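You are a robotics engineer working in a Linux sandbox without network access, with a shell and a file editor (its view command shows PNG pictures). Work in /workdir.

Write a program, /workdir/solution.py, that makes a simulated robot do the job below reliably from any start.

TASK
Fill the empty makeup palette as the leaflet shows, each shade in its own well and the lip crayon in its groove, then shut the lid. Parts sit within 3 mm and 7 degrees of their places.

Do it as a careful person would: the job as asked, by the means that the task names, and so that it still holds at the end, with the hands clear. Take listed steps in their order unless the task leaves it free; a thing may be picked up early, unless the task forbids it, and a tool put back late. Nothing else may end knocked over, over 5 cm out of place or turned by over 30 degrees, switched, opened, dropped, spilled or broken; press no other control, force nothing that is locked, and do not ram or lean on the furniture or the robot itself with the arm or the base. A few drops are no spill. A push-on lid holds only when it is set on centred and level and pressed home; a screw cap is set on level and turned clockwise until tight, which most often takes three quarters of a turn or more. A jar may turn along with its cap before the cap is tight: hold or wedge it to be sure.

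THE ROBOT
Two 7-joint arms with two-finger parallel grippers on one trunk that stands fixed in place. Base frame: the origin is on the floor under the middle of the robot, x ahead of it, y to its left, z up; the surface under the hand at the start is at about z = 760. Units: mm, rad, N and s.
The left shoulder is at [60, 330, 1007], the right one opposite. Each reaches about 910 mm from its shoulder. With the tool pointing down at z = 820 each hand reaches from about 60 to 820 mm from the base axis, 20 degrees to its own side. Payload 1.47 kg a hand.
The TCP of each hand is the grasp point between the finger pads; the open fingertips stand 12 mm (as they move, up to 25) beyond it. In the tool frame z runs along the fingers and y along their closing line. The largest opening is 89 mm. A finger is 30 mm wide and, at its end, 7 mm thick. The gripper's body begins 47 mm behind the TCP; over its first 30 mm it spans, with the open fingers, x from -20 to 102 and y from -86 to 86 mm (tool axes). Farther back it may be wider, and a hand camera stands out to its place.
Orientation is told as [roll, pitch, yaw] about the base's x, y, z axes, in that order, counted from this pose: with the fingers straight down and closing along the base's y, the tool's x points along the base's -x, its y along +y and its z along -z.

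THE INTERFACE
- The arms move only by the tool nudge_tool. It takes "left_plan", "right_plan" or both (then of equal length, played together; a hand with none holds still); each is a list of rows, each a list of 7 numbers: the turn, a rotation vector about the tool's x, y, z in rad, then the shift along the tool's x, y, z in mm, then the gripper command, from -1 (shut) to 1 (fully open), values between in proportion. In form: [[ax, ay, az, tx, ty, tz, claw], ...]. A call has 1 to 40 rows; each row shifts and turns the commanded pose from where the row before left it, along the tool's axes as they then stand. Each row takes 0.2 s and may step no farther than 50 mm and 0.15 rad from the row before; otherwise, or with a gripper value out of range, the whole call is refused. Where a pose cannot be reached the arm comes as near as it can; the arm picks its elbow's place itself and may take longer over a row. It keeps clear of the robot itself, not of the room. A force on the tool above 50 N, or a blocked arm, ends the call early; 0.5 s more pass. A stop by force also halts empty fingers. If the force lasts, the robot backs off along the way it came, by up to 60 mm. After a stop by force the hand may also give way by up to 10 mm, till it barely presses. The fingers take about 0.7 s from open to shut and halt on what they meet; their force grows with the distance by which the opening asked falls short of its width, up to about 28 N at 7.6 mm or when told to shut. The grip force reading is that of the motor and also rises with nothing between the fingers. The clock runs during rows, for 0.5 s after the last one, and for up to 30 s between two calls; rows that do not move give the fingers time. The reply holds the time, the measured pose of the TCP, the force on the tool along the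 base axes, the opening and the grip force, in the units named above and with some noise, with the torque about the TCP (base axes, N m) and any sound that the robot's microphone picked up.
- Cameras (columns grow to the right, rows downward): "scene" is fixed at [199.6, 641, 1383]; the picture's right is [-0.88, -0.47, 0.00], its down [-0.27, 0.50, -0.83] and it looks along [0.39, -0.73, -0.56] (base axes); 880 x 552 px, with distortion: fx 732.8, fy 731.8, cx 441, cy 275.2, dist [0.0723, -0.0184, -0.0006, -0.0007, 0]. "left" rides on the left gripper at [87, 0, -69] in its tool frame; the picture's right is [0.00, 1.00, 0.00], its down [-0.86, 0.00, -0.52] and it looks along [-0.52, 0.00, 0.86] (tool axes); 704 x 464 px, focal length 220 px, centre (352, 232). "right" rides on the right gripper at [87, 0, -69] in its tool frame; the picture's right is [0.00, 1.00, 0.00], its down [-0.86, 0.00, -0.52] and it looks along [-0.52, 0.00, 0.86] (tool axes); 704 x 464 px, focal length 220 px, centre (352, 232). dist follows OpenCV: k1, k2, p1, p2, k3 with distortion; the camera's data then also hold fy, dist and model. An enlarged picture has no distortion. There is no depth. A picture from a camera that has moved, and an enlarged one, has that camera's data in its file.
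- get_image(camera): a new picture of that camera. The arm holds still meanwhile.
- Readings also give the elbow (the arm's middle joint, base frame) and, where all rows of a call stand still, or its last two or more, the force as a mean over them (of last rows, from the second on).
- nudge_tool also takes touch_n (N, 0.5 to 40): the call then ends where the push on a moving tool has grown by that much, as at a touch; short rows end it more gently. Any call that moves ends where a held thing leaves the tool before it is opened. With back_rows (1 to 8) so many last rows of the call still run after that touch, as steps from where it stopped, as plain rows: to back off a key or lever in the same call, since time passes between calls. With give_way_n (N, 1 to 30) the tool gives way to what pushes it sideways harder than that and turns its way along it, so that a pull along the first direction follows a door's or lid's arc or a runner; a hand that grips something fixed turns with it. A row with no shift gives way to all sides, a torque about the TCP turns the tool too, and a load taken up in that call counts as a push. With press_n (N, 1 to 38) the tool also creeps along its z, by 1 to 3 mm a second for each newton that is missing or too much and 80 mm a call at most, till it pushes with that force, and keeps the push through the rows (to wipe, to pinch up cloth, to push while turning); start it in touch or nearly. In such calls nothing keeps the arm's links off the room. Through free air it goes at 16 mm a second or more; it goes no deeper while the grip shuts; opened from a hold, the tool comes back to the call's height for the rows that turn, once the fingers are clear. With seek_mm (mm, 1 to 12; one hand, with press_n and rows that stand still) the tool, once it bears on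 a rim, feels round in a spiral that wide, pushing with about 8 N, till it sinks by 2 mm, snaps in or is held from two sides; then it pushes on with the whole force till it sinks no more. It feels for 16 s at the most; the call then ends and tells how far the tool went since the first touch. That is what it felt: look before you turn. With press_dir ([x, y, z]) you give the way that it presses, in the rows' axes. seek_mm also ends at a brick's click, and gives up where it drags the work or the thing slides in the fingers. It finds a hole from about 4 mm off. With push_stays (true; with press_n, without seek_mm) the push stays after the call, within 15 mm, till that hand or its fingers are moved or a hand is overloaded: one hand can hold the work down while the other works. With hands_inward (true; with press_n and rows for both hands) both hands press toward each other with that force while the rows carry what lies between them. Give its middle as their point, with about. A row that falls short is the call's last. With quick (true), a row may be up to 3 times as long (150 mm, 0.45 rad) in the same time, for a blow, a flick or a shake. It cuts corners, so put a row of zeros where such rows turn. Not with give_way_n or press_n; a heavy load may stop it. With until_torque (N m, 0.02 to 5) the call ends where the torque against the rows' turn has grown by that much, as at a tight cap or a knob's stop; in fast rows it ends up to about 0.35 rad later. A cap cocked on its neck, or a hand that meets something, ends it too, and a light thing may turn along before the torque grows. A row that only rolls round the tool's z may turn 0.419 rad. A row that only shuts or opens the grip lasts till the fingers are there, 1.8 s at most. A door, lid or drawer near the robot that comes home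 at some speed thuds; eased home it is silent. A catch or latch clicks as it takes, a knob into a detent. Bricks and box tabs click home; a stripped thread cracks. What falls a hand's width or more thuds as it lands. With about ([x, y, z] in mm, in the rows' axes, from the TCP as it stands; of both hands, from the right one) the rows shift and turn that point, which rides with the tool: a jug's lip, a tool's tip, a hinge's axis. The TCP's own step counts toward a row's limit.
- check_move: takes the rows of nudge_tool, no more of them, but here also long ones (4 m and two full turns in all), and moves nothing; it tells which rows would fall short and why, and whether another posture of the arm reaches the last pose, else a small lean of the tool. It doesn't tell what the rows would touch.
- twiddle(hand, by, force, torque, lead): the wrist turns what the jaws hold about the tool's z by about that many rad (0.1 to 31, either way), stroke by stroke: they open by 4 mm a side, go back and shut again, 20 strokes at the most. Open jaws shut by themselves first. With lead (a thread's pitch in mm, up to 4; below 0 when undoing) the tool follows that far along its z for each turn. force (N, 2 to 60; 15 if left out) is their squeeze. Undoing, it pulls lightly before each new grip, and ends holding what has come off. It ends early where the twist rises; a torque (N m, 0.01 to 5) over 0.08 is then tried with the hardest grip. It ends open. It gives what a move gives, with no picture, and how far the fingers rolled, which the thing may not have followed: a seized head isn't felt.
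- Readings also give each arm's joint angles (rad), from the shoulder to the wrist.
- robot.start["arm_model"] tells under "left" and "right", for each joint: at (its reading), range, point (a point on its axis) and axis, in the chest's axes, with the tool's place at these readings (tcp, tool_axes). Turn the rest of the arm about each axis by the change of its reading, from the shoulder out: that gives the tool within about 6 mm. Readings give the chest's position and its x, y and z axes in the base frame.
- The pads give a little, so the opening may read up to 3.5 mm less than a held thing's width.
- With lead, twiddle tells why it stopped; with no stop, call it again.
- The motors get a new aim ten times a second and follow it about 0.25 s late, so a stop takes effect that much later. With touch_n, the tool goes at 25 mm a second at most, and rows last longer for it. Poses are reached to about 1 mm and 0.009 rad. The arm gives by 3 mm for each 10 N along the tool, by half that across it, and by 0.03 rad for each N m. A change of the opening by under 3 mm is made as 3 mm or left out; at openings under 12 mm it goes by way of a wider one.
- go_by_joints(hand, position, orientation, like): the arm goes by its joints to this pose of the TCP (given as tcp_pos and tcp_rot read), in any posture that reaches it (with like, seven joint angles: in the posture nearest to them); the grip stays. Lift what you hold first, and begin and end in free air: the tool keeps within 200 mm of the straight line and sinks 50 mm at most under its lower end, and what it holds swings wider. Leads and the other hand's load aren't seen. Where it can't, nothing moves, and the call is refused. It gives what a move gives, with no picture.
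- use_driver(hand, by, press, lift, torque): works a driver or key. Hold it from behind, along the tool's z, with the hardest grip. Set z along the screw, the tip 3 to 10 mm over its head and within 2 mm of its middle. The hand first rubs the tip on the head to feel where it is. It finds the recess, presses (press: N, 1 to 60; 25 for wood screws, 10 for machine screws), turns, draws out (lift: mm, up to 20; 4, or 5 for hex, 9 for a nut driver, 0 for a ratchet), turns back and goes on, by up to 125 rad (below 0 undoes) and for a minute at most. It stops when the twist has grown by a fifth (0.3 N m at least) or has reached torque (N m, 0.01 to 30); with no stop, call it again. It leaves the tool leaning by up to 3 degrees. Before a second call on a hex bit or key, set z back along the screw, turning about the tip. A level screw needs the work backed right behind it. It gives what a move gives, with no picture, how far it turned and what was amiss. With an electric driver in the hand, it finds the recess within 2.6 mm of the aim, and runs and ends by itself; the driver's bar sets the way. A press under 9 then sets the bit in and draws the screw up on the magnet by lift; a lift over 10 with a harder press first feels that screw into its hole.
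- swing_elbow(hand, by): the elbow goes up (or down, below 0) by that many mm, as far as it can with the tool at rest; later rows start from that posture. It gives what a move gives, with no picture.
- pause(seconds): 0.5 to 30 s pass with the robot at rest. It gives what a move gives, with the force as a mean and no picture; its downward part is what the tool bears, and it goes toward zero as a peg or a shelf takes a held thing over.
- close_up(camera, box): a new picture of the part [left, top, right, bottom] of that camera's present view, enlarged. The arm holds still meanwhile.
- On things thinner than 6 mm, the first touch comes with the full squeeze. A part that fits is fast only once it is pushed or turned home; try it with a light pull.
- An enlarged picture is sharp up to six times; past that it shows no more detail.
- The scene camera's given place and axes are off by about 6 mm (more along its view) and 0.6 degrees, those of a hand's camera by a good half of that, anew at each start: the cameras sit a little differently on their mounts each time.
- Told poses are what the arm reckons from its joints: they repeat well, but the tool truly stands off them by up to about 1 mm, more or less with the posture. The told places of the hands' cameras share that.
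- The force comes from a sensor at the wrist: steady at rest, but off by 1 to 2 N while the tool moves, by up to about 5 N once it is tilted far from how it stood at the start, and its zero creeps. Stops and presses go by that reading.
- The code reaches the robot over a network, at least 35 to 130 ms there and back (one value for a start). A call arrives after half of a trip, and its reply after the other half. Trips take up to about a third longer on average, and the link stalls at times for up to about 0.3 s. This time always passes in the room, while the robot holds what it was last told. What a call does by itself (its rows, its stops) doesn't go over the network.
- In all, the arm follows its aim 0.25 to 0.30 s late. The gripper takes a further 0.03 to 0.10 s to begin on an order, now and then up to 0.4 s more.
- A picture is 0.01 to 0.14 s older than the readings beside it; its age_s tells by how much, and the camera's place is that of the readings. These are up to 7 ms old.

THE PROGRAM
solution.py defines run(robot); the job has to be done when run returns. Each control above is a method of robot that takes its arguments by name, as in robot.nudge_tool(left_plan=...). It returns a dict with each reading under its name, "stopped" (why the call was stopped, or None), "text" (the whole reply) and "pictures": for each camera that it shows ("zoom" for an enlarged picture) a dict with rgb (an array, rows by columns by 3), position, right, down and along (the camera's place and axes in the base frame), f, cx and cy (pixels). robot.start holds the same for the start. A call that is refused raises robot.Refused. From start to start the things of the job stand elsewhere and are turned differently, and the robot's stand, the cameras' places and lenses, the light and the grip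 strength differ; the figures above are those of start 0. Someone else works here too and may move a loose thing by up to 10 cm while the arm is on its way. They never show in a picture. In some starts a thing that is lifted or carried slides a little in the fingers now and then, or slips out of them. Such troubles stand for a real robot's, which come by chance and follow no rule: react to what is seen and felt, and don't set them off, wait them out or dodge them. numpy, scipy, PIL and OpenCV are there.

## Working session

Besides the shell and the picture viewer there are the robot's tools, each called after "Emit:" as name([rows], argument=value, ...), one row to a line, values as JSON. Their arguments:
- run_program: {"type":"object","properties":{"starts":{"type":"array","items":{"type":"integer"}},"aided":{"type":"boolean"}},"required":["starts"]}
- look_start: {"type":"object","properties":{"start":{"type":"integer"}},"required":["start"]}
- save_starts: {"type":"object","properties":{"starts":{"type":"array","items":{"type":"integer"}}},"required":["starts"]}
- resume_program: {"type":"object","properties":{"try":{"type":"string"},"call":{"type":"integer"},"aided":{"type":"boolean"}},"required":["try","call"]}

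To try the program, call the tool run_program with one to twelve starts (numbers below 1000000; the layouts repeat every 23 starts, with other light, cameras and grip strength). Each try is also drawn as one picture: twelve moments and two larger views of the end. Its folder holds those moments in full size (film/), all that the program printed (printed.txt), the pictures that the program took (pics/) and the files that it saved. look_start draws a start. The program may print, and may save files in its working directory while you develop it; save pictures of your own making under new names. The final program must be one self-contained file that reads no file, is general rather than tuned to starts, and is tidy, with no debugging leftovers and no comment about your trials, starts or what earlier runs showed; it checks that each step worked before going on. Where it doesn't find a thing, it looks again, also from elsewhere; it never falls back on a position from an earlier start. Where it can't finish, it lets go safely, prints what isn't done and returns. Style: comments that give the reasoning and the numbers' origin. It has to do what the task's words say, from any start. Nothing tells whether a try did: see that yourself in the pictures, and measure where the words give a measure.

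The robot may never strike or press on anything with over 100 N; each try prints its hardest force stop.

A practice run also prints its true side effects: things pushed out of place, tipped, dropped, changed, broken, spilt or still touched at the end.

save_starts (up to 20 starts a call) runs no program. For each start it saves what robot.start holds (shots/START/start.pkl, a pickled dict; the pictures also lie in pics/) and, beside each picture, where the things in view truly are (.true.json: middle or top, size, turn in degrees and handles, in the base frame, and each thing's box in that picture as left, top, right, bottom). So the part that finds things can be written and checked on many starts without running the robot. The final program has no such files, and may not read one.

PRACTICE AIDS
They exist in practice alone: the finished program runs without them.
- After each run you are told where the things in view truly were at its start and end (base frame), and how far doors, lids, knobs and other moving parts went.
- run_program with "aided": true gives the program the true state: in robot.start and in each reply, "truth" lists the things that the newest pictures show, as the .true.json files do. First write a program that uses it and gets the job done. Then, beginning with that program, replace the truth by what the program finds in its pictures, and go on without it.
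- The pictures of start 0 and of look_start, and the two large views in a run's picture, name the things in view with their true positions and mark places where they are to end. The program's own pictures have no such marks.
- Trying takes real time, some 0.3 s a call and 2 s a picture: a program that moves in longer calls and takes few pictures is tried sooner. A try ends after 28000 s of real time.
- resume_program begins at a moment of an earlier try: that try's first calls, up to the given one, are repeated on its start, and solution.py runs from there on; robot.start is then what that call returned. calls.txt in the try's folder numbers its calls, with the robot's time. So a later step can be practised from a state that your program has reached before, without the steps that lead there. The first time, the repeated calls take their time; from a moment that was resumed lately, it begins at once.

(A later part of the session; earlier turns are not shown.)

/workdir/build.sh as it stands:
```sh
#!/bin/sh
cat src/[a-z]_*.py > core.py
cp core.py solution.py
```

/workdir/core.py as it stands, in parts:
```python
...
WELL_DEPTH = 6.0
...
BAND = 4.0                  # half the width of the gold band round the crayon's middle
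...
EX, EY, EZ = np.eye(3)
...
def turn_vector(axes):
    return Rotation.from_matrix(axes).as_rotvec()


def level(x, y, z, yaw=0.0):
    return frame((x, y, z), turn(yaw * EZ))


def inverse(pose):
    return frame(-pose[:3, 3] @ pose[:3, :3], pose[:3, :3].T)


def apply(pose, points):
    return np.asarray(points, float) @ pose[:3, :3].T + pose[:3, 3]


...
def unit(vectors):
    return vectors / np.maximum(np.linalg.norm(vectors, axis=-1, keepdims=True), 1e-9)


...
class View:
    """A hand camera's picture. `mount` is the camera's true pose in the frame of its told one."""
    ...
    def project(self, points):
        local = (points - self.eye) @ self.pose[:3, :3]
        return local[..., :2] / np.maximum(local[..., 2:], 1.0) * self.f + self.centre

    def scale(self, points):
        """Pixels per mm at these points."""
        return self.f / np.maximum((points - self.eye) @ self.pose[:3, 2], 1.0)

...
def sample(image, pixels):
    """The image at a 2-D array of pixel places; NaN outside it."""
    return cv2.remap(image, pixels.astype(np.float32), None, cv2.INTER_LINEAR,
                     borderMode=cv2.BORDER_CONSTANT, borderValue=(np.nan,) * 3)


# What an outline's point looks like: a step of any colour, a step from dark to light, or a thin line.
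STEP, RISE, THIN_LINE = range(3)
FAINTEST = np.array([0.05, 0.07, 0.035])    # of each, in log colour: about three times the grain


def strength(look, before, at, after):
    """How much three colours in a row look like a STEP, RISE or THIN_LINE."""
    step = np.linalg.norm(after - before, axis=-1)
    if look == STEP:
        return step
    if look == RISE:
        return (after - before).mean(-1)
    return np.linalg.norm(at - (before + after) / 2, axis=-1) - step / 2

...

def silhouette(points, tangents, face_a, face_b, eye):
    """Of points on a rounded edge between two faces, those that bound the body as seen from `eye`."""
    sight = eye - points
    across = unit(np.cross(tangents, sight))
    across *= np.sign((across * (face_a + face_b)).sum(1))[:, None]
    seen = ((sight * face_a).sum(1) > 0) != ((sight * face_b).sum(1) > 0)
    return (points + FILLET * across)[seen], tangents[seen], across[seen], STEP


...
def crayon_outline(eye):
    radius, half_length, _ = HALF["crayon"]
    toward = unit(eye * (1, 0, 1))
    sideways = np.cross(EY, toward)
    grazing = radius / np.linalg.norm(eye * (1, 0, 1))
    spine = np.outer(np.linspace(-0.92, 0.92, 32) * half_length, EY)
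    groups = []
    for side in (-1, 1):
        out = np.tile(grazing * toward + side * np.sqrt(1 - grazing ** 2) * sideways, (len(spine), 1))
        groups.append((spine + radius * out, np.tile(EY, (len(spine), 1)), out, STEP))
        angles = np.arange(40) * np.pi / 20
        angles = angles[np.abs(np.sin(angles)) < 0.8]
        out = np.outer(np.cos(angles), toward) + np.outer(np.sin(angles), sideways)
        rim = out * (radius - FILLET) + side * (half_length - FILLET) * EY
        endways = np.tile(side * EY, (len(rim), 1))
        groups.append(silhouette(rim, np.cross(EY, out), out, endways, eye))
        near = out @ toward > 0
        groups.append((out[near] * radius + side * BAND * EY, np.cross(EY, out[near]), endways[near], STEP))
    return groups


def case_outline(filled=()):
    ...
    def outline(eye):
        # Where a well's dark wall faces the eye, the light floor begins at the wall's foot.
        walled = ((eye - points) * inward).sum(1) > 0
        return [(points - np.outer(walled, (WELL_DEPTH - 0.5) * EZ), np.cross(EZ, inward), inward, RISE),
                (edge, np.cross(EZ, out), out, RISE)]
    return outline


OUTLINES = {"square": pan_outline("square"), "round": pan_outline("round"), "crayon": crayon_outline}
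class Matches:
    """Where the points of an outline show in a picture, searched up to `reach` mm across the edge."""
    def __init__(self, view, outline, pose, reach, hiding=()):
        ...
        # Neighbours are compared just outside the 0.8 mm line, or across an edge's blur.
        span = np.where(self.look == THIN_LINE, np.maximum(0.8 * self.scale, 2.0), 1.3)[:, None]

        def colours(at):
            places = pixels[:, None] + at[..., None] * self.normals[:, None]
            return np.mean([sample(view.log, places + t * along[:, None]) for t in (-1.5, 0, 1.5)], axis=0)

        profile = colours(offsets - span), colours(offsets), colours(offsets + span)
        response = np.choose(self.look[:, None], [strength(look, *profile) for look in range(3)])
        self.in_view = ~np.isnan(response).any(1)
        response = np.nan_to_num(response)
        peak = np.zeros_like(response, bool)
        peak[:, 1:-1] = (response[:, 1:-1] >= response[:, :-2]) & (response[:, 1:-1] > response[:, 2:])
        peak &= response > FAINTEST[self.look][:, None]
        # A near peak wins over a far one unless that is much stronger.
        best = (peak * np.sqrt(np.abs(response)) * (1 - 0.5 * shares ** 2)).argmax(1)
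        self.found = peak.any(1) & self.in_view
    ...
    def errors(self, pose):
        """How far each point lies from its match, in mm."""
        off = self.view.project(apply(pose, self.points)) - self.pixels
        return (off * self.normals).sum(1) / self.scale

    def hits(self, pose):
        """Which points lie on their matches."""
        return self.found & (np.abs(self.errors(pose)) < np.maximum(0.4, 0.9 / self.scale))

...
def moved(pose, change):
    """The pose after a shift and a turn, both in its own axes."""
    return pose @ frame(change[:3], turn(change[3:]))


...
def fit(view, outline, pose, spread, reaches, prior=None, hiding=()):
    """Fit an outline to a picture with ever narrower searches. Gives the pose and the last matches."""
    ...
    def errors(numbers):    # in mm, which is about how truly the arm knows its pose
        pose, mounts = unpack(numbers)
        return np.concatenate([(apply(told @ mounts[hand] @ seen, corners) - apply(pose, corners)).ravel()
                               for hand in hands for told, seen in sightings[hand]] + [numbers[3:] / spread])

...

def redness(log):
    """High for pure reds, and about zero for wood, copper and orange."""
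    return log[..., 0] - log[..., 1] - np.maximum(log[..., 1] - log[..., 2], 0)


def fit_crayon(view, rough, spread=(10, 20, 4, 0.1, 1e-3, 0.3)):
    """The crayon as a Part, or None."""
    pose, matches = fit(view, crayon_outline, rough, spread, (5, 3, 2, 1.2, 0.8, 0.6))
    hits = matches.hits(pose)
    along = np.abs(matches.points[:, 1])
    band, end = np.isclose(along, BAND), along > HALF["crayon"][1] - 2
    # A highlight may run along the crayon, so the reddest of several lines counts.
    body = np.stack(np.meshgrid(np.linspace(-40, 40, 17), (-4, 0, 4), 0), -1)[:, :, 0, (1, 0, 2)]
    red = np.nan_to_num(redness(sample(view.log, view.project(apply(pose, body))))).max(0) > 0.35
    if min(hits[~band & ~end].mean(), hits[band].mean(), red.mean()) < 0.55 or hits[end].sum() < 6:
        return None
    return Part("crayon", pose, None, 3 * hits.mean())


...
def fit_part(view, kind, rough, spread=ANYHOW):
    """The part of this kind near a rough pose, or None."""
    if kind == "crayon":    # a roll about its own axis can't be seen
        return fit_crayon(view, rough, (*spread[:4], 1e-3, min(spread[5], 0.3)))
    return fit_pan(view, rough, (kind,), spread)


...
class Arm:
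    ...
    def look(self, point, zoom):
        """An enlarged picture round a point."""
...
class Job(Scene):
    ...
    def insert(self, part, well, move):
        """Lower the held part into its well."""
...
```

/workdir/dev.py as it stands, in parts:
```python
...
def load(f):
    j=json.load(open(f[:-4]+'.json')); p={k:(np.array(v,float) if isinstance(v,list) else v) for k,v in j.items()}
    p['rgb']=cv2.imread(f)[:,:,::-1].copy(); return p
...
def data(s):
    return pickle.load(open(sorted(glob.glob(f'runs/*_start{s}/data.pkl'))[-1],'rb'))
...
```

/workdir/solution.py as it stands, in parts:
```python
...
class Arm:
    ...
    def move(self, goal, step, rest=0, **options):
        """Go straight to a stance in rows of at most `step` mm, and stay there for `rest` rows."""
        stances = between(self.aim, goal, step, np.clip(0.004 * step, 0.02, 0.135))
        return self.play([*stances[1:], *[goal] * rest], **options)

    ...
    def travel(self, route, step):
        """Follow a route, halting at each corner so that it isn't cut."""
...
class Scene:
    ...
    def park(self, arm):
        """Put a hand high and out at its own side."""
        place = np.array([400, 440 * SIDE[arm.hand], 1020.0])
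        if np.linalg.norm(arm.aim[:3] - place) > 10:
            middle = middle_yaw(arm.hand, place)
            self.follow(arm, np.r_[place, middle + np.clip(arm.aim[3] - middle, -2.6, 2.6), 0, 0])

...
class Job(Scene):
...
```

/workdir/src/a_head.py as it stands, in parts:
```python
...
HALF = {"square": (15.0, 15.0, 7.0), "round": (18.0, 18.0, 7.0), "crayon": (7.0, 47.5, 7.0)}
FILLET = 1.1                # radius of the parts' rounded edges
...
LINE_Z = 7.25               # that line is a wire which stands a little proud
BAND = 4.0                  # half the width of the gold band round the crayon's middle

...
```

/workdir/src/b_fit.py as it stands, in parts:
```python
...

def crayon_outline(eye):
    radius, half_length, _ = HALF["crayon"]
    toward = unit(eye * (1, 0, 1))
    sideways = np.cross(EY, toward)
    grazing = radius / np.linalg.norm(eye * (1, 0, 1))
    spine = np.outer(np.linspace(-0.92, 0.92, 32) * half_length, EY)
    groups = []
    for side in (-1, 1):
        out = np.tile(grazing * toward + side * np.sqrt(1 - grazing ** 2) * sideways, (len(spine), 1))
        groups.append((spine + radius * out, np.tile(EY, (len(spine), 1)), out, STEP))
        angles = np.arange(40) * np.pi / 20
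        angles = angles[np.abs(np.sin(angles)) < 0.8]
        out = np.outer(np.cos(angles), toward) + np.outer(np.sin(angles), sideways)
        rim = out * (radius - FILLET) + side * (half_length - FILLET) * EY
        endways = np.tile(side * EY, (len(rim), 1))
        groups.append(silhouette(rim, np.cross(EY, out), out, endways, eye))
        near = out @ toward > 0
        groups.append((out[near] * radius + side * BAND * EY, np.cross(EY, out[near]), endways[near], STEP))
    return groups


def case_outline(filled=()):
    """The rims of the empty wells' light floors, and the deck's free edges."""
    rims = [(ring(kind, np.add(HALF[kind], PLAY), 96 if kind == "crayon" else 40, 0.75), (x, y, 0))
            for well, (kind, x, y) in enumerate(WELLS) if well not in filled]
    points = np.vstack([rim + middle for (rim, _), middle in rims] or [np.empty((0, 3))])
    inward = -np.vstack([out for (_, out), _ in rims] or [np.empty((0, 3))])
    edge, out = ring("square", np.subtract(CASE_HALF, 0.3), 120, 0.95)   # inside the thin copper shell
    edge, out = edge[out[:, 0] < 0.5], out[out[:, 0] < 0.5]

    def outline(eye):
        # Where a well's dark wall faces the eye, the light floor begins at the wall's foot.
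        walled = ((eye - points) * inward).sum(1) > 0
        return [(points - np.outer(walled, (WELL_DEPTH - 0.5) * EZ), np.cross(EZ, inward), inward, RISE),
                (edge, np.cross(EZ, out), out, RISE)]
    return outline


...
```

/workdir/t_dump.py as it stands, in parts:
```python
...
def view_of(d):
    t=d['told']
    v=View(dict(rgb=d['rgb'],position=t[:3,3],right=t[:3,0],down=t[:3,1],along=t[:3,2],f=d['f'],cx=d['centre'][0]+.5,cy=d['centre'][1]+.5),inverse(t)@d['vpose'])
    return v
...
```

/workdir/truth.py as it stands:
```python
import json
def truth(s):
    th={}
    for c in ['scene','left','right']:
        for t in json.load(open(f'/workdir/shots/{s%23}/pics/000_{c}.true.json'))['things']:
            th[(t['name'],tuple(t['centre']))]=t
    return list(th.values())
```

View /workdir/v/a.png

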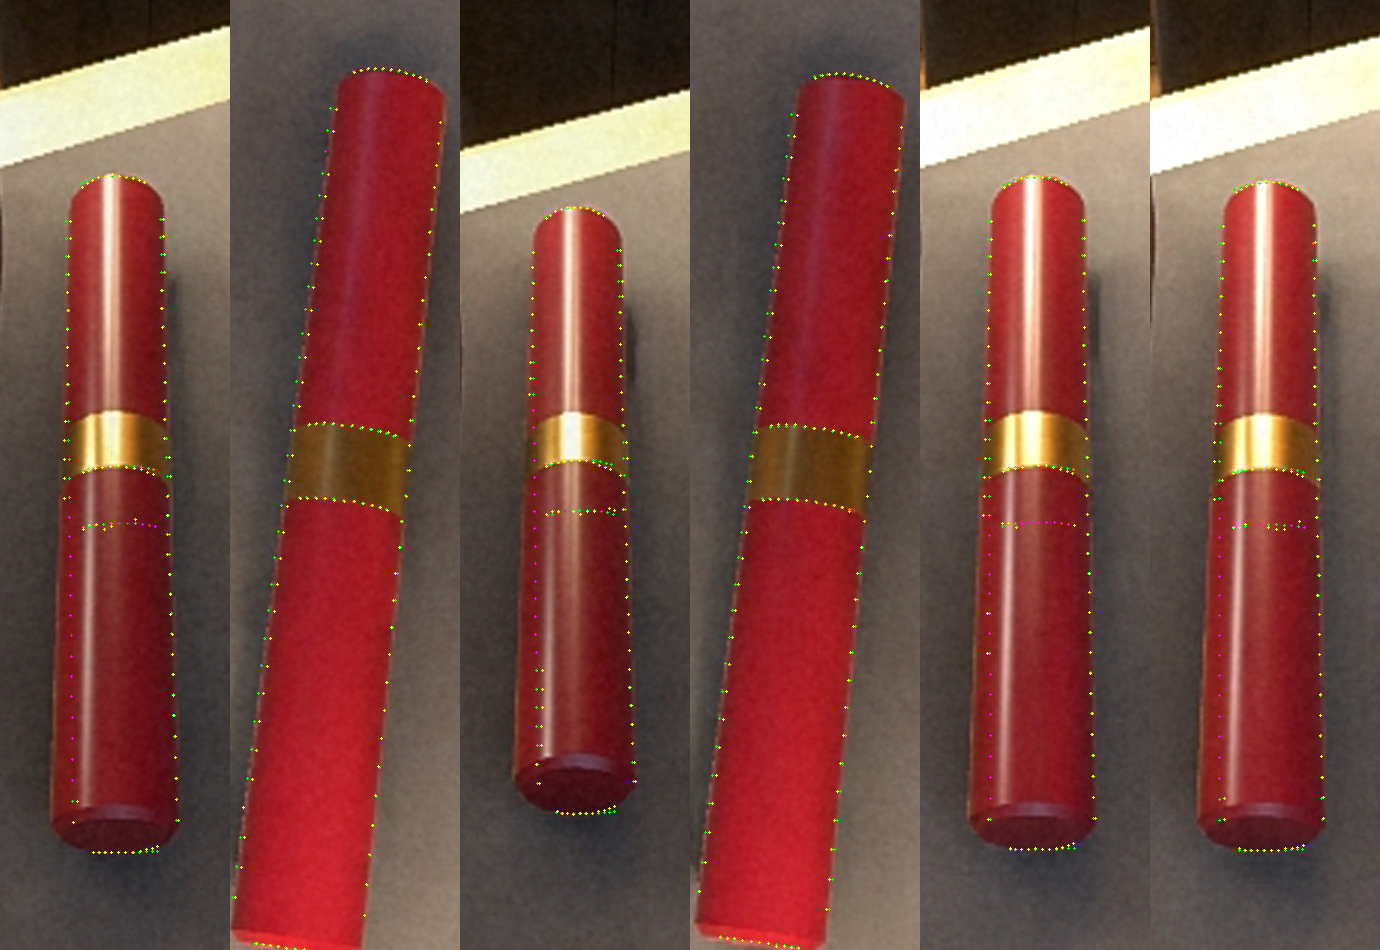

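```bash
cd /workdir; python - <<'E'
p='src/b_fit.py'
s=open(p).read()
s=s.replace('''# What an outline's point looks like: a step of any colour, a step from dark to light, or a thin line.
STEP, RISE, THIN_LINE = range(3)
FAINTEST = np.array([0.05, 0.07, 0.035])    # of each, in log colour: about three times the grain


def strength(look, before, at, after):
    """How much three colours in a row look like a STEP, RISE or THIN_LINE."""
    step = np.linalg.norm(after - before, axis=-1)
    if look == STEP:
        return step
    if look == RISE:
        return (after - before).mean(-1)
''','''# What an outline's point looks like: a step of any colour, one from dark to light, the end of something
# red, or a thin line.
LOOKS = STEP, RISE, RED_END, THIN_LINE = range(4)
FAINTEST = np.array([0.05, 0.07, 0.09, 0.035])  # of each, in log colour: about three times the grain


def redness(log):
    """High for pure reds, and about zero or less for wood, gold, orange and purple."""
    red, green, blue = np.moveaxis(log, -1, 0)
    return red - np.maximum(green, blue) - np.maximum(green - blue, 0)


def strength(look, before, at, after):
    """How much three colours in a row have this look."""
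    step = np.linalg.norm(after - before, axis=-1)
    if look == STEP:
        return step
    if look == RISE:
        return (after - before).mean(-1)
    if look == RED_END:
        return redness(before) - redness(after)
''')
s=s.replace("for look in range(3)])","for look in LOOKS])")
s=s.replace('''def silhouette(points, tangents, face_a, face_b, eye):''','''def silhouette(points, tangents, face_a, face_b, eye, look=STEP):''')
s=s.replace("tangents[seen], across[seen], STEP","tangents[seen], across[seen], look")
s=s.replace('''    spine = np.outer(np.linspace(-0.92, 0.92, 32) * half_length, EY)
''','''    spine = np.outer(np.outer((-1, 1), np.linspace(BAND + 2, half_length - 4, 14)), EY)
''')
s=s.replace("(len(spine), 1)), out, STEP))","(len(spine), 1)), out, RED_END))")
s=s.replace("out, endways, eye))","out, endways, eye, RED_END))")
s=s.replace("np.cross(EY, out[near]), endways[near], STEP))","np.cross(EY, out[near]), -endways[near], RED_END))")
s=s.replace('''        # Where a well's dark wall faces the eye, the light floor begins at the wall's foot.
        walled = ((eye - points) * inward).sum(1) > 0
        return [(points - np.outer(walled, (WELL_DEPTH - 0.5) * EZ), np.cross(EZ, inward), inward, RISE),
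''','''        # Where a well's dark wall faces the eye, the light floor begins at the wall's foot.
        # Seen at a grazing angle the wall shines, and is left out.
        facing = (unit(eye - points) * inward).sum(1)
        rim = points - np.outer(facing > 0, (WELL_DEPTH - 0.5) * EZ)
        plain = (facing < 0) | (facing > 0.2)
        return [(rim[plain], np.cross(EZ, inward[plain]), inward[plain], RISE),
''')
open(p,'w').write(s)
p='src/c_find.py'
s=open(p).read()
s=s.replace('''def redness(log):
    """High for pure reds, and about zero for wood, copper and orange."""
    return log[..., 0] - log[..., 1] - np.maximum(log[..., 1] - log[..., 2], 0)


''','')
s=s.replace('''    pose, matches = fit(view, crayon_outline, rough, spread, (5, 3, 2, 1.2, 0.8, 0.6))
''','''    # Its tilt is weakly seen, so that is set free only once the rest fits.
    pose, _ = fit(view, crayon_outline, rough, (*spread[:3], 0.01, *spread[4:]), (7, 5, 3))
    pose, matches = fit(view, crayon_outline, pose, spread, (3, 2, 1.2, 0.8, 0.6), rough)
''')
open(p,'w').write(s)
E
./build.sh; cat > t_cr2.py <<'E'
import pickle
from dev import *
from core import *
from t_dump import view_of
np.set_printoptions(suppress=True,precision=2,linewidth=200)
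D=pickle.load(open('runs/017_start0/dump.pkl','rb'))
mount=[inverse(d['told'])@d['vpose'] for d in D if d['hand']=='right'][0]
true=level(534,-250,773,np.radians(-24+90))
cases=[(n,View(load(f'runs/017_start0/pics/{n}_zoom.png'),mount),true) for n in (306,311,313,318,324,331)]
cases.append(('held',view_of(D[-1]),D[-1]['pose']))
cases.append(('seat',View(load(f'runs/017_start0/pics/344_zoom.png'),mount),level(588.5,-1.5,781,0.01)))
M=pickle.load(open('cal.pkl','rb'))
for s in range(13):
    for m in data(s)['meta']:
        if m['tag']=='part' and 'crayon' in m['thing']['name']:
            t=m['thing']; cases.append((s,View(m['pic'],M[s][1][m['hand']]),level(*t['centre'],np.radians(t['turned']+90 if 'turned' in t else t['yaw_deg']+90))))
rng=np.random.default_rng(0)
for n,v,true in cases:
    out=[]
    for k in range(12):
        rough=moved(true,rng.normal(size=6)*(2,3,2.5,0.02,0,0.03))
        p=fit_part(v,'crayon',rough)
        if p is not None:
            d=inverse(true)@p.pose; out.append(np.r_[d[:3,3],np.degrees(turn_vector(d[:3,:3]))[[0,2]],p.quality])
    out=np.array(out)
    print(n,true[2,3].round(),len(out),np.median(out,0) if len(out) else '',np.ptp(out,axis=0) if len(out) else '')
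E
python - <<'E'
import sys; sys.path.insert(0,'/workdir')
from truth import truth
print([t for t in truth(0) if 'crayon' in t['name']][0])
print([[t['centre'][2] for t in truth(s) if 'crayon' in t['name']] for s in range(23)])
E
python t_cr2.py
```

```text
{'name': 'lip crayon', 'centre': [534.0, -250.0, 773.0], 'size': [95.0, 14.0, 14.0], 'yaw': -24.0, 'tilt': 0, 'foot_top_z': [766.0, 780.0], 'box': [296, 197, 320, 244]}
[[773.0], [773.0], [773.0], [773.0], [773.0], [773.0], [773.0], [773.0], [773.0], [773.0], [773.0], [773.0], [773.0], [773.0], [773.0], [773.0], [773.0], [773.0], [773.0], [773.0], [773.0], [773.0], [773.0]]Traceback (most recent call last):
  File "/workdir/t_cr2.py", line 16, in <module>
    t=m['thing']; cases.append((s,View(m['pic'],M[s][1][m['hand']]),level(*t['centre'],np.radians(t['turned']+90 if 'turned' in t else t['yaw_deg']+90))))
                                                                                                                                       ~^^^^^^^^^^^
KeyError: 'yaw_deg'
```

```bash
cd /workdir; sed -i "s/t\['turned'\]+90 if 'turned' in t else t\['yaw_deg'\]+90/t['yaw']+90/" t_cr2.py; python t_cr2.py
```

```text
306 773.0 2 [ 0.28  1.19 -0.69  0.06  0.01  2.45] [0.04 0.02 0.05 0.02 0.03 0.03]
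311 773.0 12 [-0.36 -0.3  -0.01  0.3   0.02  2.98] [0.04 0.03 0.18 0.07 0.09 0.03]
313 773.0 12 [ 0.26  1.82 -1.15  0.3  -0.03  2.52] [0.04 0.18 0.23 0.14 0.09 0.06]
318 773.0 11 [-0.62 -0.4  -0.52  0.12 -0.04  2.97] [0.03 0.02 0.13 0.11 0.08 0.12]
324 773.0 10 [ 0.31  1.33 -0.62  0.01 -0.04  2.55] [0.07 0.07 0.12 0.1  0.06 0.12]
331 773.0 12 [ 0.08  1.17 -0.82  0.11  0.17  2.31] [0.05 0.06 0.11 0.08 0.1  0.15]
held 802.0 12 [ 0.86  0.1   0.21  0.07 -0.12  2.22] [0.02 0.05 0.07 0.05 0.06 0.09]
seat 781.0 12 [-0.29  2.11 -2.06  0.73 -0.06  2.46] [0.02 0.24 0.39 0.23 0.09 0.15]
0 773.0 12 [-0.62 -0.84  0.09  0.33 -0.09  2.88] [0.05 0.04 0.06 0.09 0.09 0.09]
1 773.0 12 [ 0.19 -0.5  -0.56 -0.2   0.11  2.49] [0.07 0.04 0.24 0.3  0.12 0.24]
2 773.0 12 [ 0.27  0.96  0.25 -0.2  -0.13  2.37] [0.09 0.06 0.18 0.14 0.09 0.09]
3 773.0 12 [ 0.52  0.67  0.19 -0.13  0.45  2.7 ] [0.06 0.02 0.07 0.12 0.12 0.12]
4 773.0 12 [-0.09 -0.62  0.35  0.44 -0.1   2.76] [0.06 0.02 0.17 0.26 0.1  0.06]
5 773.0 10 [ 1.12 -0.37 -0.22 -0.29  0.39  2.25] [0.06 0.01 0.1  0.17 0.08 0.06]
6 773.0 11 [ 0.31 -0.1   0.13 -0.14 -0.33  2.97] [0.04 0.01 0.07 0.12 0.07 0.09]
7 773.0 12 [ 0.27 -0.11  0.02  0.28  0.16  2.97] [0.05 0.03 0.08 0.16 0.12 0.09]
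8 773.0 12 [-2.2  -1.28 -2.73 -1.01  0.38  3.  ] [0.05 0.04 0.09 0.05 0.03 0.  ]
9 773.0 11 [-2.07 -0.19 -0.04  0.03 -0.56  3.  ] [0.03 0.01 0.04 0.1  0.08 0.  ]
10 773.0 11 [-0.55  0.5   0.14  0.35 -0.22  2.82] [0.06 0.02 0.1  0.08 0.08 0.15]
11 773.0 12 [ 0.26 -1.15  0.07 -0.15  0.09  2.94] [0.04 0.02 0.05 0.07 0.05 0.  ]
12 773.0 11 [-0.85 -1.22  0.04  0.01  0.4   3.  ] [0.03 0.01 0.05 0.06 0.06 0.  ]
```

```bash
cd /workdir; cat >> t_cr2.py <<'E'
print()
ims=[]
for n,v,true in cases:
    pose,_=fit(v,crayon_outline,true,(5,5,0.05,0.001,1e-3,.3),(3,2,1.2))
    m=Matches(v,crayon_outline,pose,1.2); e=m.errors(pose); hits=m.hits(pose)
    along=np.abs(m.points[:,1]); band,end=np.isclose(along,BAND),along>45.5; side=~band&~end
    near=m.points[:,1]*apply(inverse(pose),v.eye)[1]>0
    body = np.stack(np.meshgrid(np.linspace(-40, 40, 17), (-4, 0, 4), 0), -1)[:, :, 0, (1, 0, 2)]
    red = np.nan_to_num(redness(sample(v.log, v.project(apply(pose, body))))).max(0)
    print(n,'side',e[side&m.found].mean().round(2),'band',e[band&m.found].mean().round(2),'ends',e[end&near&m.found].mean().round(2),e[end&~near&m.found].mean().round(2),'hits',hits[side].mean().round(2),hits[band].mean().round(2),hits[end].sum(),'red',np.percentile(red,(25,50)),v.scale(pose[:3,3]).round(1))
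E
python t_cr2.py | tail -21
```

```text
306 side 0.35 band 0.26 ends 0.03 0.24 hits 0.71 0.73 21 red [0.93 0.96] 2.6
311 side 0.24 band 0.04 ends -0.07 0.03 hits 0.98 1.0 22 red [1.13 1.14] 2.9
313 side 0.33 band 0.23 ends 0.09 0.28 hits 0.66 0.77 22 red [0.93 0.95] 2.5
318 side 0.24 band 0.04 ends 0.04 0.09 hits 0.96 1.0 22 red [1.13 1.17] 2.9
324 side 0.3 band 0.25 ends 0.03 0.23 hits 0.84 0.68 21 red [0.99 1.02] 2.6
331 side 0.32 band 0.22 ends 0.07 0.29 hits 0.62 0.82 19 red [0.96 0.99] 2.6
held side 0.25 band -0.21 ends -0.16 -0.07 hits 0.64 0.68 22 red [0.4  1.15] 3.3
seat side -0.18 band 0.12 ends 0.88 0.15 hits 0.79 0.82 9 red [1.18 1.19] 2.7
0 side 0.22 band 0.02 ends -0.06 0.1 hits 0.89 1.0 22 red [1.08 1.12] 2.8
1 side 0.28 band 0.13 ends 0.05 0.08 hits 0.89 1.0 22 red [0.98 1.01] 1.8
2 side 0.25 band 0.07 ends -0.04 0.02 hits 0.64 1.0 22 red [1.2  1.22] 2.8
3 side 0.26 band 0.11 ends -0.11 -0.06 hits 0.86 0.91 22 red [1.06 1.07] 2.7
4 side 0.22 band 0.14 ends -0.16 -0.1 hits 0.91 1.0 19 red [0.94 0.98] 1.8
5 side 0.38 band 0.07 ends 0.06 0.03 hits 0.64 1.0 22 red [1.14 1.15] 2.7
6 side 0.15 band 0.04 ends -0.1 0.01 hits 0.98 1.0 22 red [1.16 1.17] 2.7
7 side 0.13 band 0.16 ends -0.09 0.02 hits 0.95 1.0 22 red [1.2  1.21] 2.8
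8 side 0.25 band -0.02 ends 1.03 0.21 hits 0.86 1.0 11 red [1.31 1.32] 2.8
9 side 0.16 band 0.04 ends -0.04 0.01 hits 1.0 1.0 22 red [1.14 1.17] 2.8
10 side 0.21 band 0.08 ends -0.12 0.02 hits 0.95 1.0 22 red [1.1  1.13] 2.8
11 side 0.15 band 0.1 ends -0.07 -0.03 hits 1.0 0.91 22 red [1.15 1.17] 2.8
12 side 0.16 band 0.02 ends -0.09 -0.02 hits 1.0 1.0 22 red [1.14 1.16] 2.8
```

```bash
cd /workdir; python - <<'E'
p='src/b_fit.py'
s=open(p).read()
old=s[s.index("def crayon_outline"):s.index("def case_outline")]
new='''def crayon_outline(eye):
    radius, half_length, _ = HALF["crayon"]
    toward = unit(eye * (1, 0, 1))
    sideways = np.cross(EY, toward)
    grazing = radius / np.linalg.norm(eye * (1, 0, 1))
    spine = np.outer(np.outer((-1, 1), np.linspace(BAND + 2, half_length - 4, 14)), EY)
    angles = np.arange(40) * np.pi / 20
    angles = angles[np.abs(np.sin(angles)) < 0.8]
    around = np.outer(np.cos(angles), toward) + np.outer(np.sin(angles), sideways)
    near = around[around @ toward > 0]
    groups = []
    for side in (-1, 1):
        # The lacquer turns pale where it is seen at a grazing angle: on the last 0.25 mm of each
        # flank, and on an end that is seen nearly edge-on.
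        out = np.tile(grazing * toward + side * np.sqrt(1 - grazing ** 2) * sideways, (len(spine), 1))
        groups.append((spine + (radius - 0.25) * out, np.tile(EY, (len(spine), 1)), out, RED_END))
        endways = np.tile(side * EY, (len(around), 1))
        if not 0 < unit(eye - side * half_length * EY) @ endways[0] < 0.2:
            rim = around * (radius - FILLET) + (half_length - FILLET) * endways
            groups.append(silhouette(rim, np.cross(EY, around), around, endways, eye, RED_END))
        groups.append((near * radius + side * BAND * EY, np.cross(EY, near), -endways[:len(near)], RED_END))
    return groups


'''
s=s.replace(old,new)
open(p,'w').write(s)
p='src/a_head.py'
s=open(p).read()
s=s.replace("BAND = 4.0 ","BAND = 4.1 ")
open(p,'w').write(s)
E
./build.sh; python t_cr2.py | head -21
```

```text
306 773.0 12 [ 0.24  0.92 -0.11 -0.39  0.05  2.79] [0.01 0.04 0.09 0.11 0.02 0.06]
311 773.0 12 [-0.38 -0.23  0.36  0.5   0.01  3.  ] [0.02 0.24 0.95 0.51 0.03 0.  ]
313 773.0 12 [ 0.25  1.14 -0.23 -0.3  -0.05  2.85] [0.01 0.19 0.24 0.15 0.03 0.09]
318 773.0 12 [-0.6  -0.21  0.28  0.56  0.    3.  ] [0.02 0.29 1.1  0.63 0.02 0.  ]
324 773.0 12 [ 0.3   1.02  0.04 -0.46  0.03  2.82] [0.01 0.05 0.11 0.11 0.03 0.06]
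331 773.0 12 [ 0.18  0.92 -0.33 -0.34  0.04  2.82] [0.02 0.05 0.1  0.11 0.03 0.06]
held 802.0 12 [ 0.73 -0.24  0.67 -0.31 -0.02  2.34] [0.02 0.03 0.05 0.04 0.04 0.06]
seat 781.0 9 [ 0.24  2.32 -2.42  1.02  0.6   2.34] [0.62 0.37 0.68 0.51 1.13 0.24]
0 773.0 12 [-0.72 -0.71  0.39  0.58 -0.03  2.94] [0.02 0.03 0.06 0.05 0.03 0.  ]
1 773.0 12 [-0.03 -0.51 -0.66 -0.08  0.13  3.  ] [0.08 0.04 0.23 0.26 0.11 0.  ]
2 773.0 12 [ 0.02  0.99  0.09 -0.15 -0.25  2.94] [0.05 0.03 0.09 0.06 0.03 0.09]
3 773.0 12 [0.41 0.66 0.19 0.11 0.35 2.88] [0.04 0.02 0.07 0.13 0.06 0.09]
4 773.0 12 [-0.25 -0.6   0.41  0.24  0.08  2.91] [0.08 0.01 0.23 0.19 0.07 0.03]
5 773.0 11 [ 0.93 -0.37 -0.32 -0.13  0.43  2.91] [0.04 0.02 0.08 0.07 0.04 0.06]
6 773.0 11 [ 0.56 -0.15  0.44 -0.55 -0.18  3.  ] [0.02 0.01 0.06 0.07 0.05 0.  ]
7 773.0 12 [ 0.06 -0.1   0.22  0.42  0.12  2.97] [0.05 0.02 0.04 0.06 0.06 0.03]
8 773.0 12 [-1.19 -0.1  -0.54  0.16 -0.17  2.97] [0.32 0.36 0.67 0.34 0.18 0.03]
9 773.0 11 [-1.88 -0.16  0.19  0.19 -0.7   3.  ] [0.03 0.02 0.05 0.06 0.05 0.  ]
10 773.0 11 [-0.34  0.53  0.27  0.44 -0.38  3.  ] [0.05 0.02 0.07 0.09 0.06 0.  ]
11 773.0 12 [ 0.19 -1.15  0.2  -0.06 -0.01  2.92] [0.03 0.01 0.05 0.08 0.04 0.03]
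12 773.0 10 [-0.64 -1.25  0.33 -0.34  0.58  3.  ] [0.03 0.01 0.08 0.1  0.05 0.  ]/workdir/t_cr2.py:36: RuntimeWarning: Mean of empty slice.
  print(n,'side',e[side&m.found].mean().round(2),'band',e[band&m.found].mean().round(2),'ends',e[end&near&m.found].mean().round(2),e[end&~near&m.found].mean().round(2),'hits',hits[side].mean().round(2),hits[band].mean().round(2),hits[end].sum(),'red',np.percentile(red,(25,50)),v.scale(pose[:3,3]).round(1))
numpy/_core/_methods.py:144: RuntimeWarning: invalid value encountered in scalar divide
  ret = ret.dtype.type(ret / rcount)
```

```bash
cd /workdir; ./build.sh; cat >> solution.py <<'E'


def run(robot):
    np.set_printoptions(suppress=True, precision=2, linewidth=200)
    job = Job(robot)
    job.park(job.arms["left"])
    arm = job.arms["right"]
    rng = np.random.default_rng(0)
    for place in ([620, -60, 990, -1.57, 0, 0], [660, 0, 990, -3.14, 0, -0.12]):
        place = np.array(place, float)
        arm.travel([place], 45)
        for rest, touch in ((0, {}), (3, {}), (0, {"touch_n": 6})):
            errs = []
            for k in range(5):
                g = place + np.r_[rng.normal(size=2), 0, 0, 0, 0]
                arm.move(g, 10, rest)
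                row = [arm.stance - arm.aim]
                for dz, step in ((-6, 3), (-9, 1.5), (-11, 1.2), (-13, 1.2), (-15, 1.2)):
                    arm.move(g + (0, 0, dz, 0, 0, 0), step, rest, **touch)
                    row.append(arm.stance - arm.aim)
                errs.append(row)
            e = np.array(errs)[:, :, :3]
            print(rest, touch, "mean", e.mean((0, 1)), "sd", e.std((0, 1)), "sd of change", np.diff(e, axis=1).std((0, 1)))
            print(e[0].T)
E
python - <<'E'
import sys; sys.path.insert(0,'/workdir')
from truth import truth
import numpy as np
for s in range(23):
    T=truth(s)
    c=[t for t in T if t['name']=='refill case'][0]['centre']
    print(s,c[:2],sorted({(t['name'][:10],int(t['centre'][0]),int(t['centre'][1]),int(t['foot_top_z'][1])) for t in T if 'foot_top_z' in t and t['foot_top_z'][1]>800 and 'lid' not in t['name'] and 'leaflet' not in t['name'] and t['centre'][0]<900}))
E
```

```text
0 [637.0, -20.0] []
1 [712.0, -55.0] []
2 [537.0, 80.0] []
3 [637.0, 30.0] []
4 [714.0, -75.0] []
5 [537.0, -70.0] []
6 [637.0, -120.0] []
7 [537.0, 30.0] []
8 [637.0, -120.0] []
9 [637.0, 80.0] []
10 [587.0, 30.0] []
11 [637.0, -70.0] []
12 [687.0, -70.0] []
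13 [679.0, -63.0] []
14 [637.0, 80.0] []
15 [587.0, -20.0] []
16 [587.0, 30.0] []
17 [635.0, -68.0] []
18 [608.0, -108.0] []
19 [587.0, -70.0] []
20 [637.0, -20.0] []
21 [587.0, 30.0] []
22 [587.0, -20.0] []
```

Emit:
run_program(starts=[0])

```text
start 0: the program ran to its end; ended at 238 s after 185 calls; force stops 0; side effects: none; picture: runs/018_start0/film.png
truly, at the start (base frame, mm): refill case middle [637.0, -20.0, 773.0], turned -90.0 degrees; eyeshadow refill middle [731.0, -293.0, 773.0], turned -73.0 degrees; eyeshadow refill middle [468.0, 165.0, 773.0], turned 78.0 degrees; eyeshadow refill middle [528.0, -147.0, 773.0], turned 82.0 degrees; eyeshadow refill middle [474.0, 98.0, 773.0], turned 76.0 degrees; eyeshadow refill middle [538.0, 15.0, 773.0], turned -64.0 degrees; eyeshadow refill middle [570.0, 242.0, 773.0], turned 41.0 degrees; eyeshadow refill middle [668.0, 156.0, 773.0], turned -16.0 degrees; eyeshadow refill middle [721.0, -218.0, 773.0], turned -157.0 degrees; blush refill middle [664.0, 268.0, 769.0], turned -123.0 degrees; blush refill middle [458.0, -115.0, 771.0], turned -6.0 degrees; lip crayon middle [534.0, -250.0, 773.0], turned -24.0 degrees; project board middle [602.0, -20.0, 765.0], turned -90.0 degrees; refill case lid middle [746.0, -20.0, 833.0], turned to 120.0 degrees (shut 0.0, open 120.0)
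truly, at the end (base frame, mm): refill case middle [637.0, -20.0, 773.0], turned -90.0 degrees; eyeshadow refill middle [731.0, -293.0, 773.0], turned -73.0 degrees; eyeshadow refill middle [468.0, 165.0, 773.0], turned 78.0 degrees; eyeshadow refill middle [528.0, -147.0, 773.0], turned 82.0 degrees; eyeshadow refill middle [474.0, 98.0, 773.0], turned 76.0 degrees; eyeshadow refill middle [538.0, 15.0, 773.0], turned -64.0 degrees; eyeshadow refill middle [570.0, 242.0, 773.0], turned 41.0 degrees; eyeshadow refill middle [668.0, 156.0, 773.0], turned -16.0 degrees; eyeshadow refill middle [721.0, -218.0, 773.0], turned -157.0 degrees; blush refill middle [664.0, 268.0, 769.0], turned -123.0 degrees; blush refill middle [458.0, -115.0, 771.0], turned -6.0 degrees; lip crayon middle [534.0, -250.0, 773.0], turned -24.0 degrees; refill case lid middle [746.0, -20.0, 833.0], turned to 120.0 degrees (shut 0.0, open 120.0); project board middle [602.0, -20.0, 765.0], turned -90.0 degrees; palette leaflet middle [850.0, 55.0, 893.0], turned -90.0 degrees; bangle middle [643.0, 413.0, 765.0], turned -77.0 degrees
truly, parts that move: refill case lid turns from 0 (shut) to 120 (open) degrees: 120 at the start, 120 to 120 on the way, 120 at the end
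0 {} mean [ 0.05  0.4  -0.24] sd [0.21 0.3  0.27] sd of change [0.27 0.38 0.36]
[[-0.13 -0.03  0.07  0.07  0.27 -0.33]
 [ 0.63  0.43  0.43  0.13  0.03  0.63]
 [-0.3  -0.4   0.1  -0.4  -0.2  -0.5 ]]
3 {} mean [-0.13  0.39 -0.12] sd [0.23 0.32 0.23] sd of change [0.24 0.36 0.28]
[[-0.68 -0.28 -0.48 -0.08 -0.48 -0.38]
 [ 0.06  0.26  0.06 -0.04  0.76  0.66]
 [ 0.3   0.1  -0.5  -0.4  -0.3  -0.3 ]]
0 {'touch_n': 6} mean [-0.18  0.46 -0.08] sd [0.19 0.25 0.33] sd of change [0.19 0.31 0.52]
[[ 0.03 -0.37 -0.37 -0.17  0.13 -0.07]
 [ 0.13  1.13  0.73  0.53  0.63  0.43]
 [ 0.3  -0.4  -0.4   0.5  -0.3  -0.2 ]]
0 {} mean [-0.4   0.64 -0.54] sd [0.16 0.24 0.4 ] sd of change [0.17 0.32 0.6 ]
[[-0.19 -0.49 -0.59 -0.49 -0.19  0.01]
 [ 0.31  1.21  0.61  0.61  0.61  0.51]
 [-0.5  -0.5  -0.4  -0.2  -0.5   0.1 ]]
3 {} mean [ 0.02  0.66 -0.81] sd [0.22 0.26 0.33] sd of change [0.2  0.32 0.38]
[[-0.34 -0.44 -0.34 -0.34 -0.04  0.06]
 [ 0.79  1.29  0.89  0.79  0.69  0.69]
 [-0.5  -0.6  -0.3  -0.5  -0.6  -0.9 ]]
0 {'touch_n': 6} mean [ 0.01  0.47 -1.57] sd [0.3  0.31 0.41] sd of change [0.25 0.37 0.46]
[[ 0.04 -0.56 -0.56 -0.46 -0.36 -0.16]
 [ 1.11  0.61  0.41  0.61  0.61  0.51]
 [-1.1  -1.3  -1.4  -1.5  -1.6  -0.8 ]]
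```

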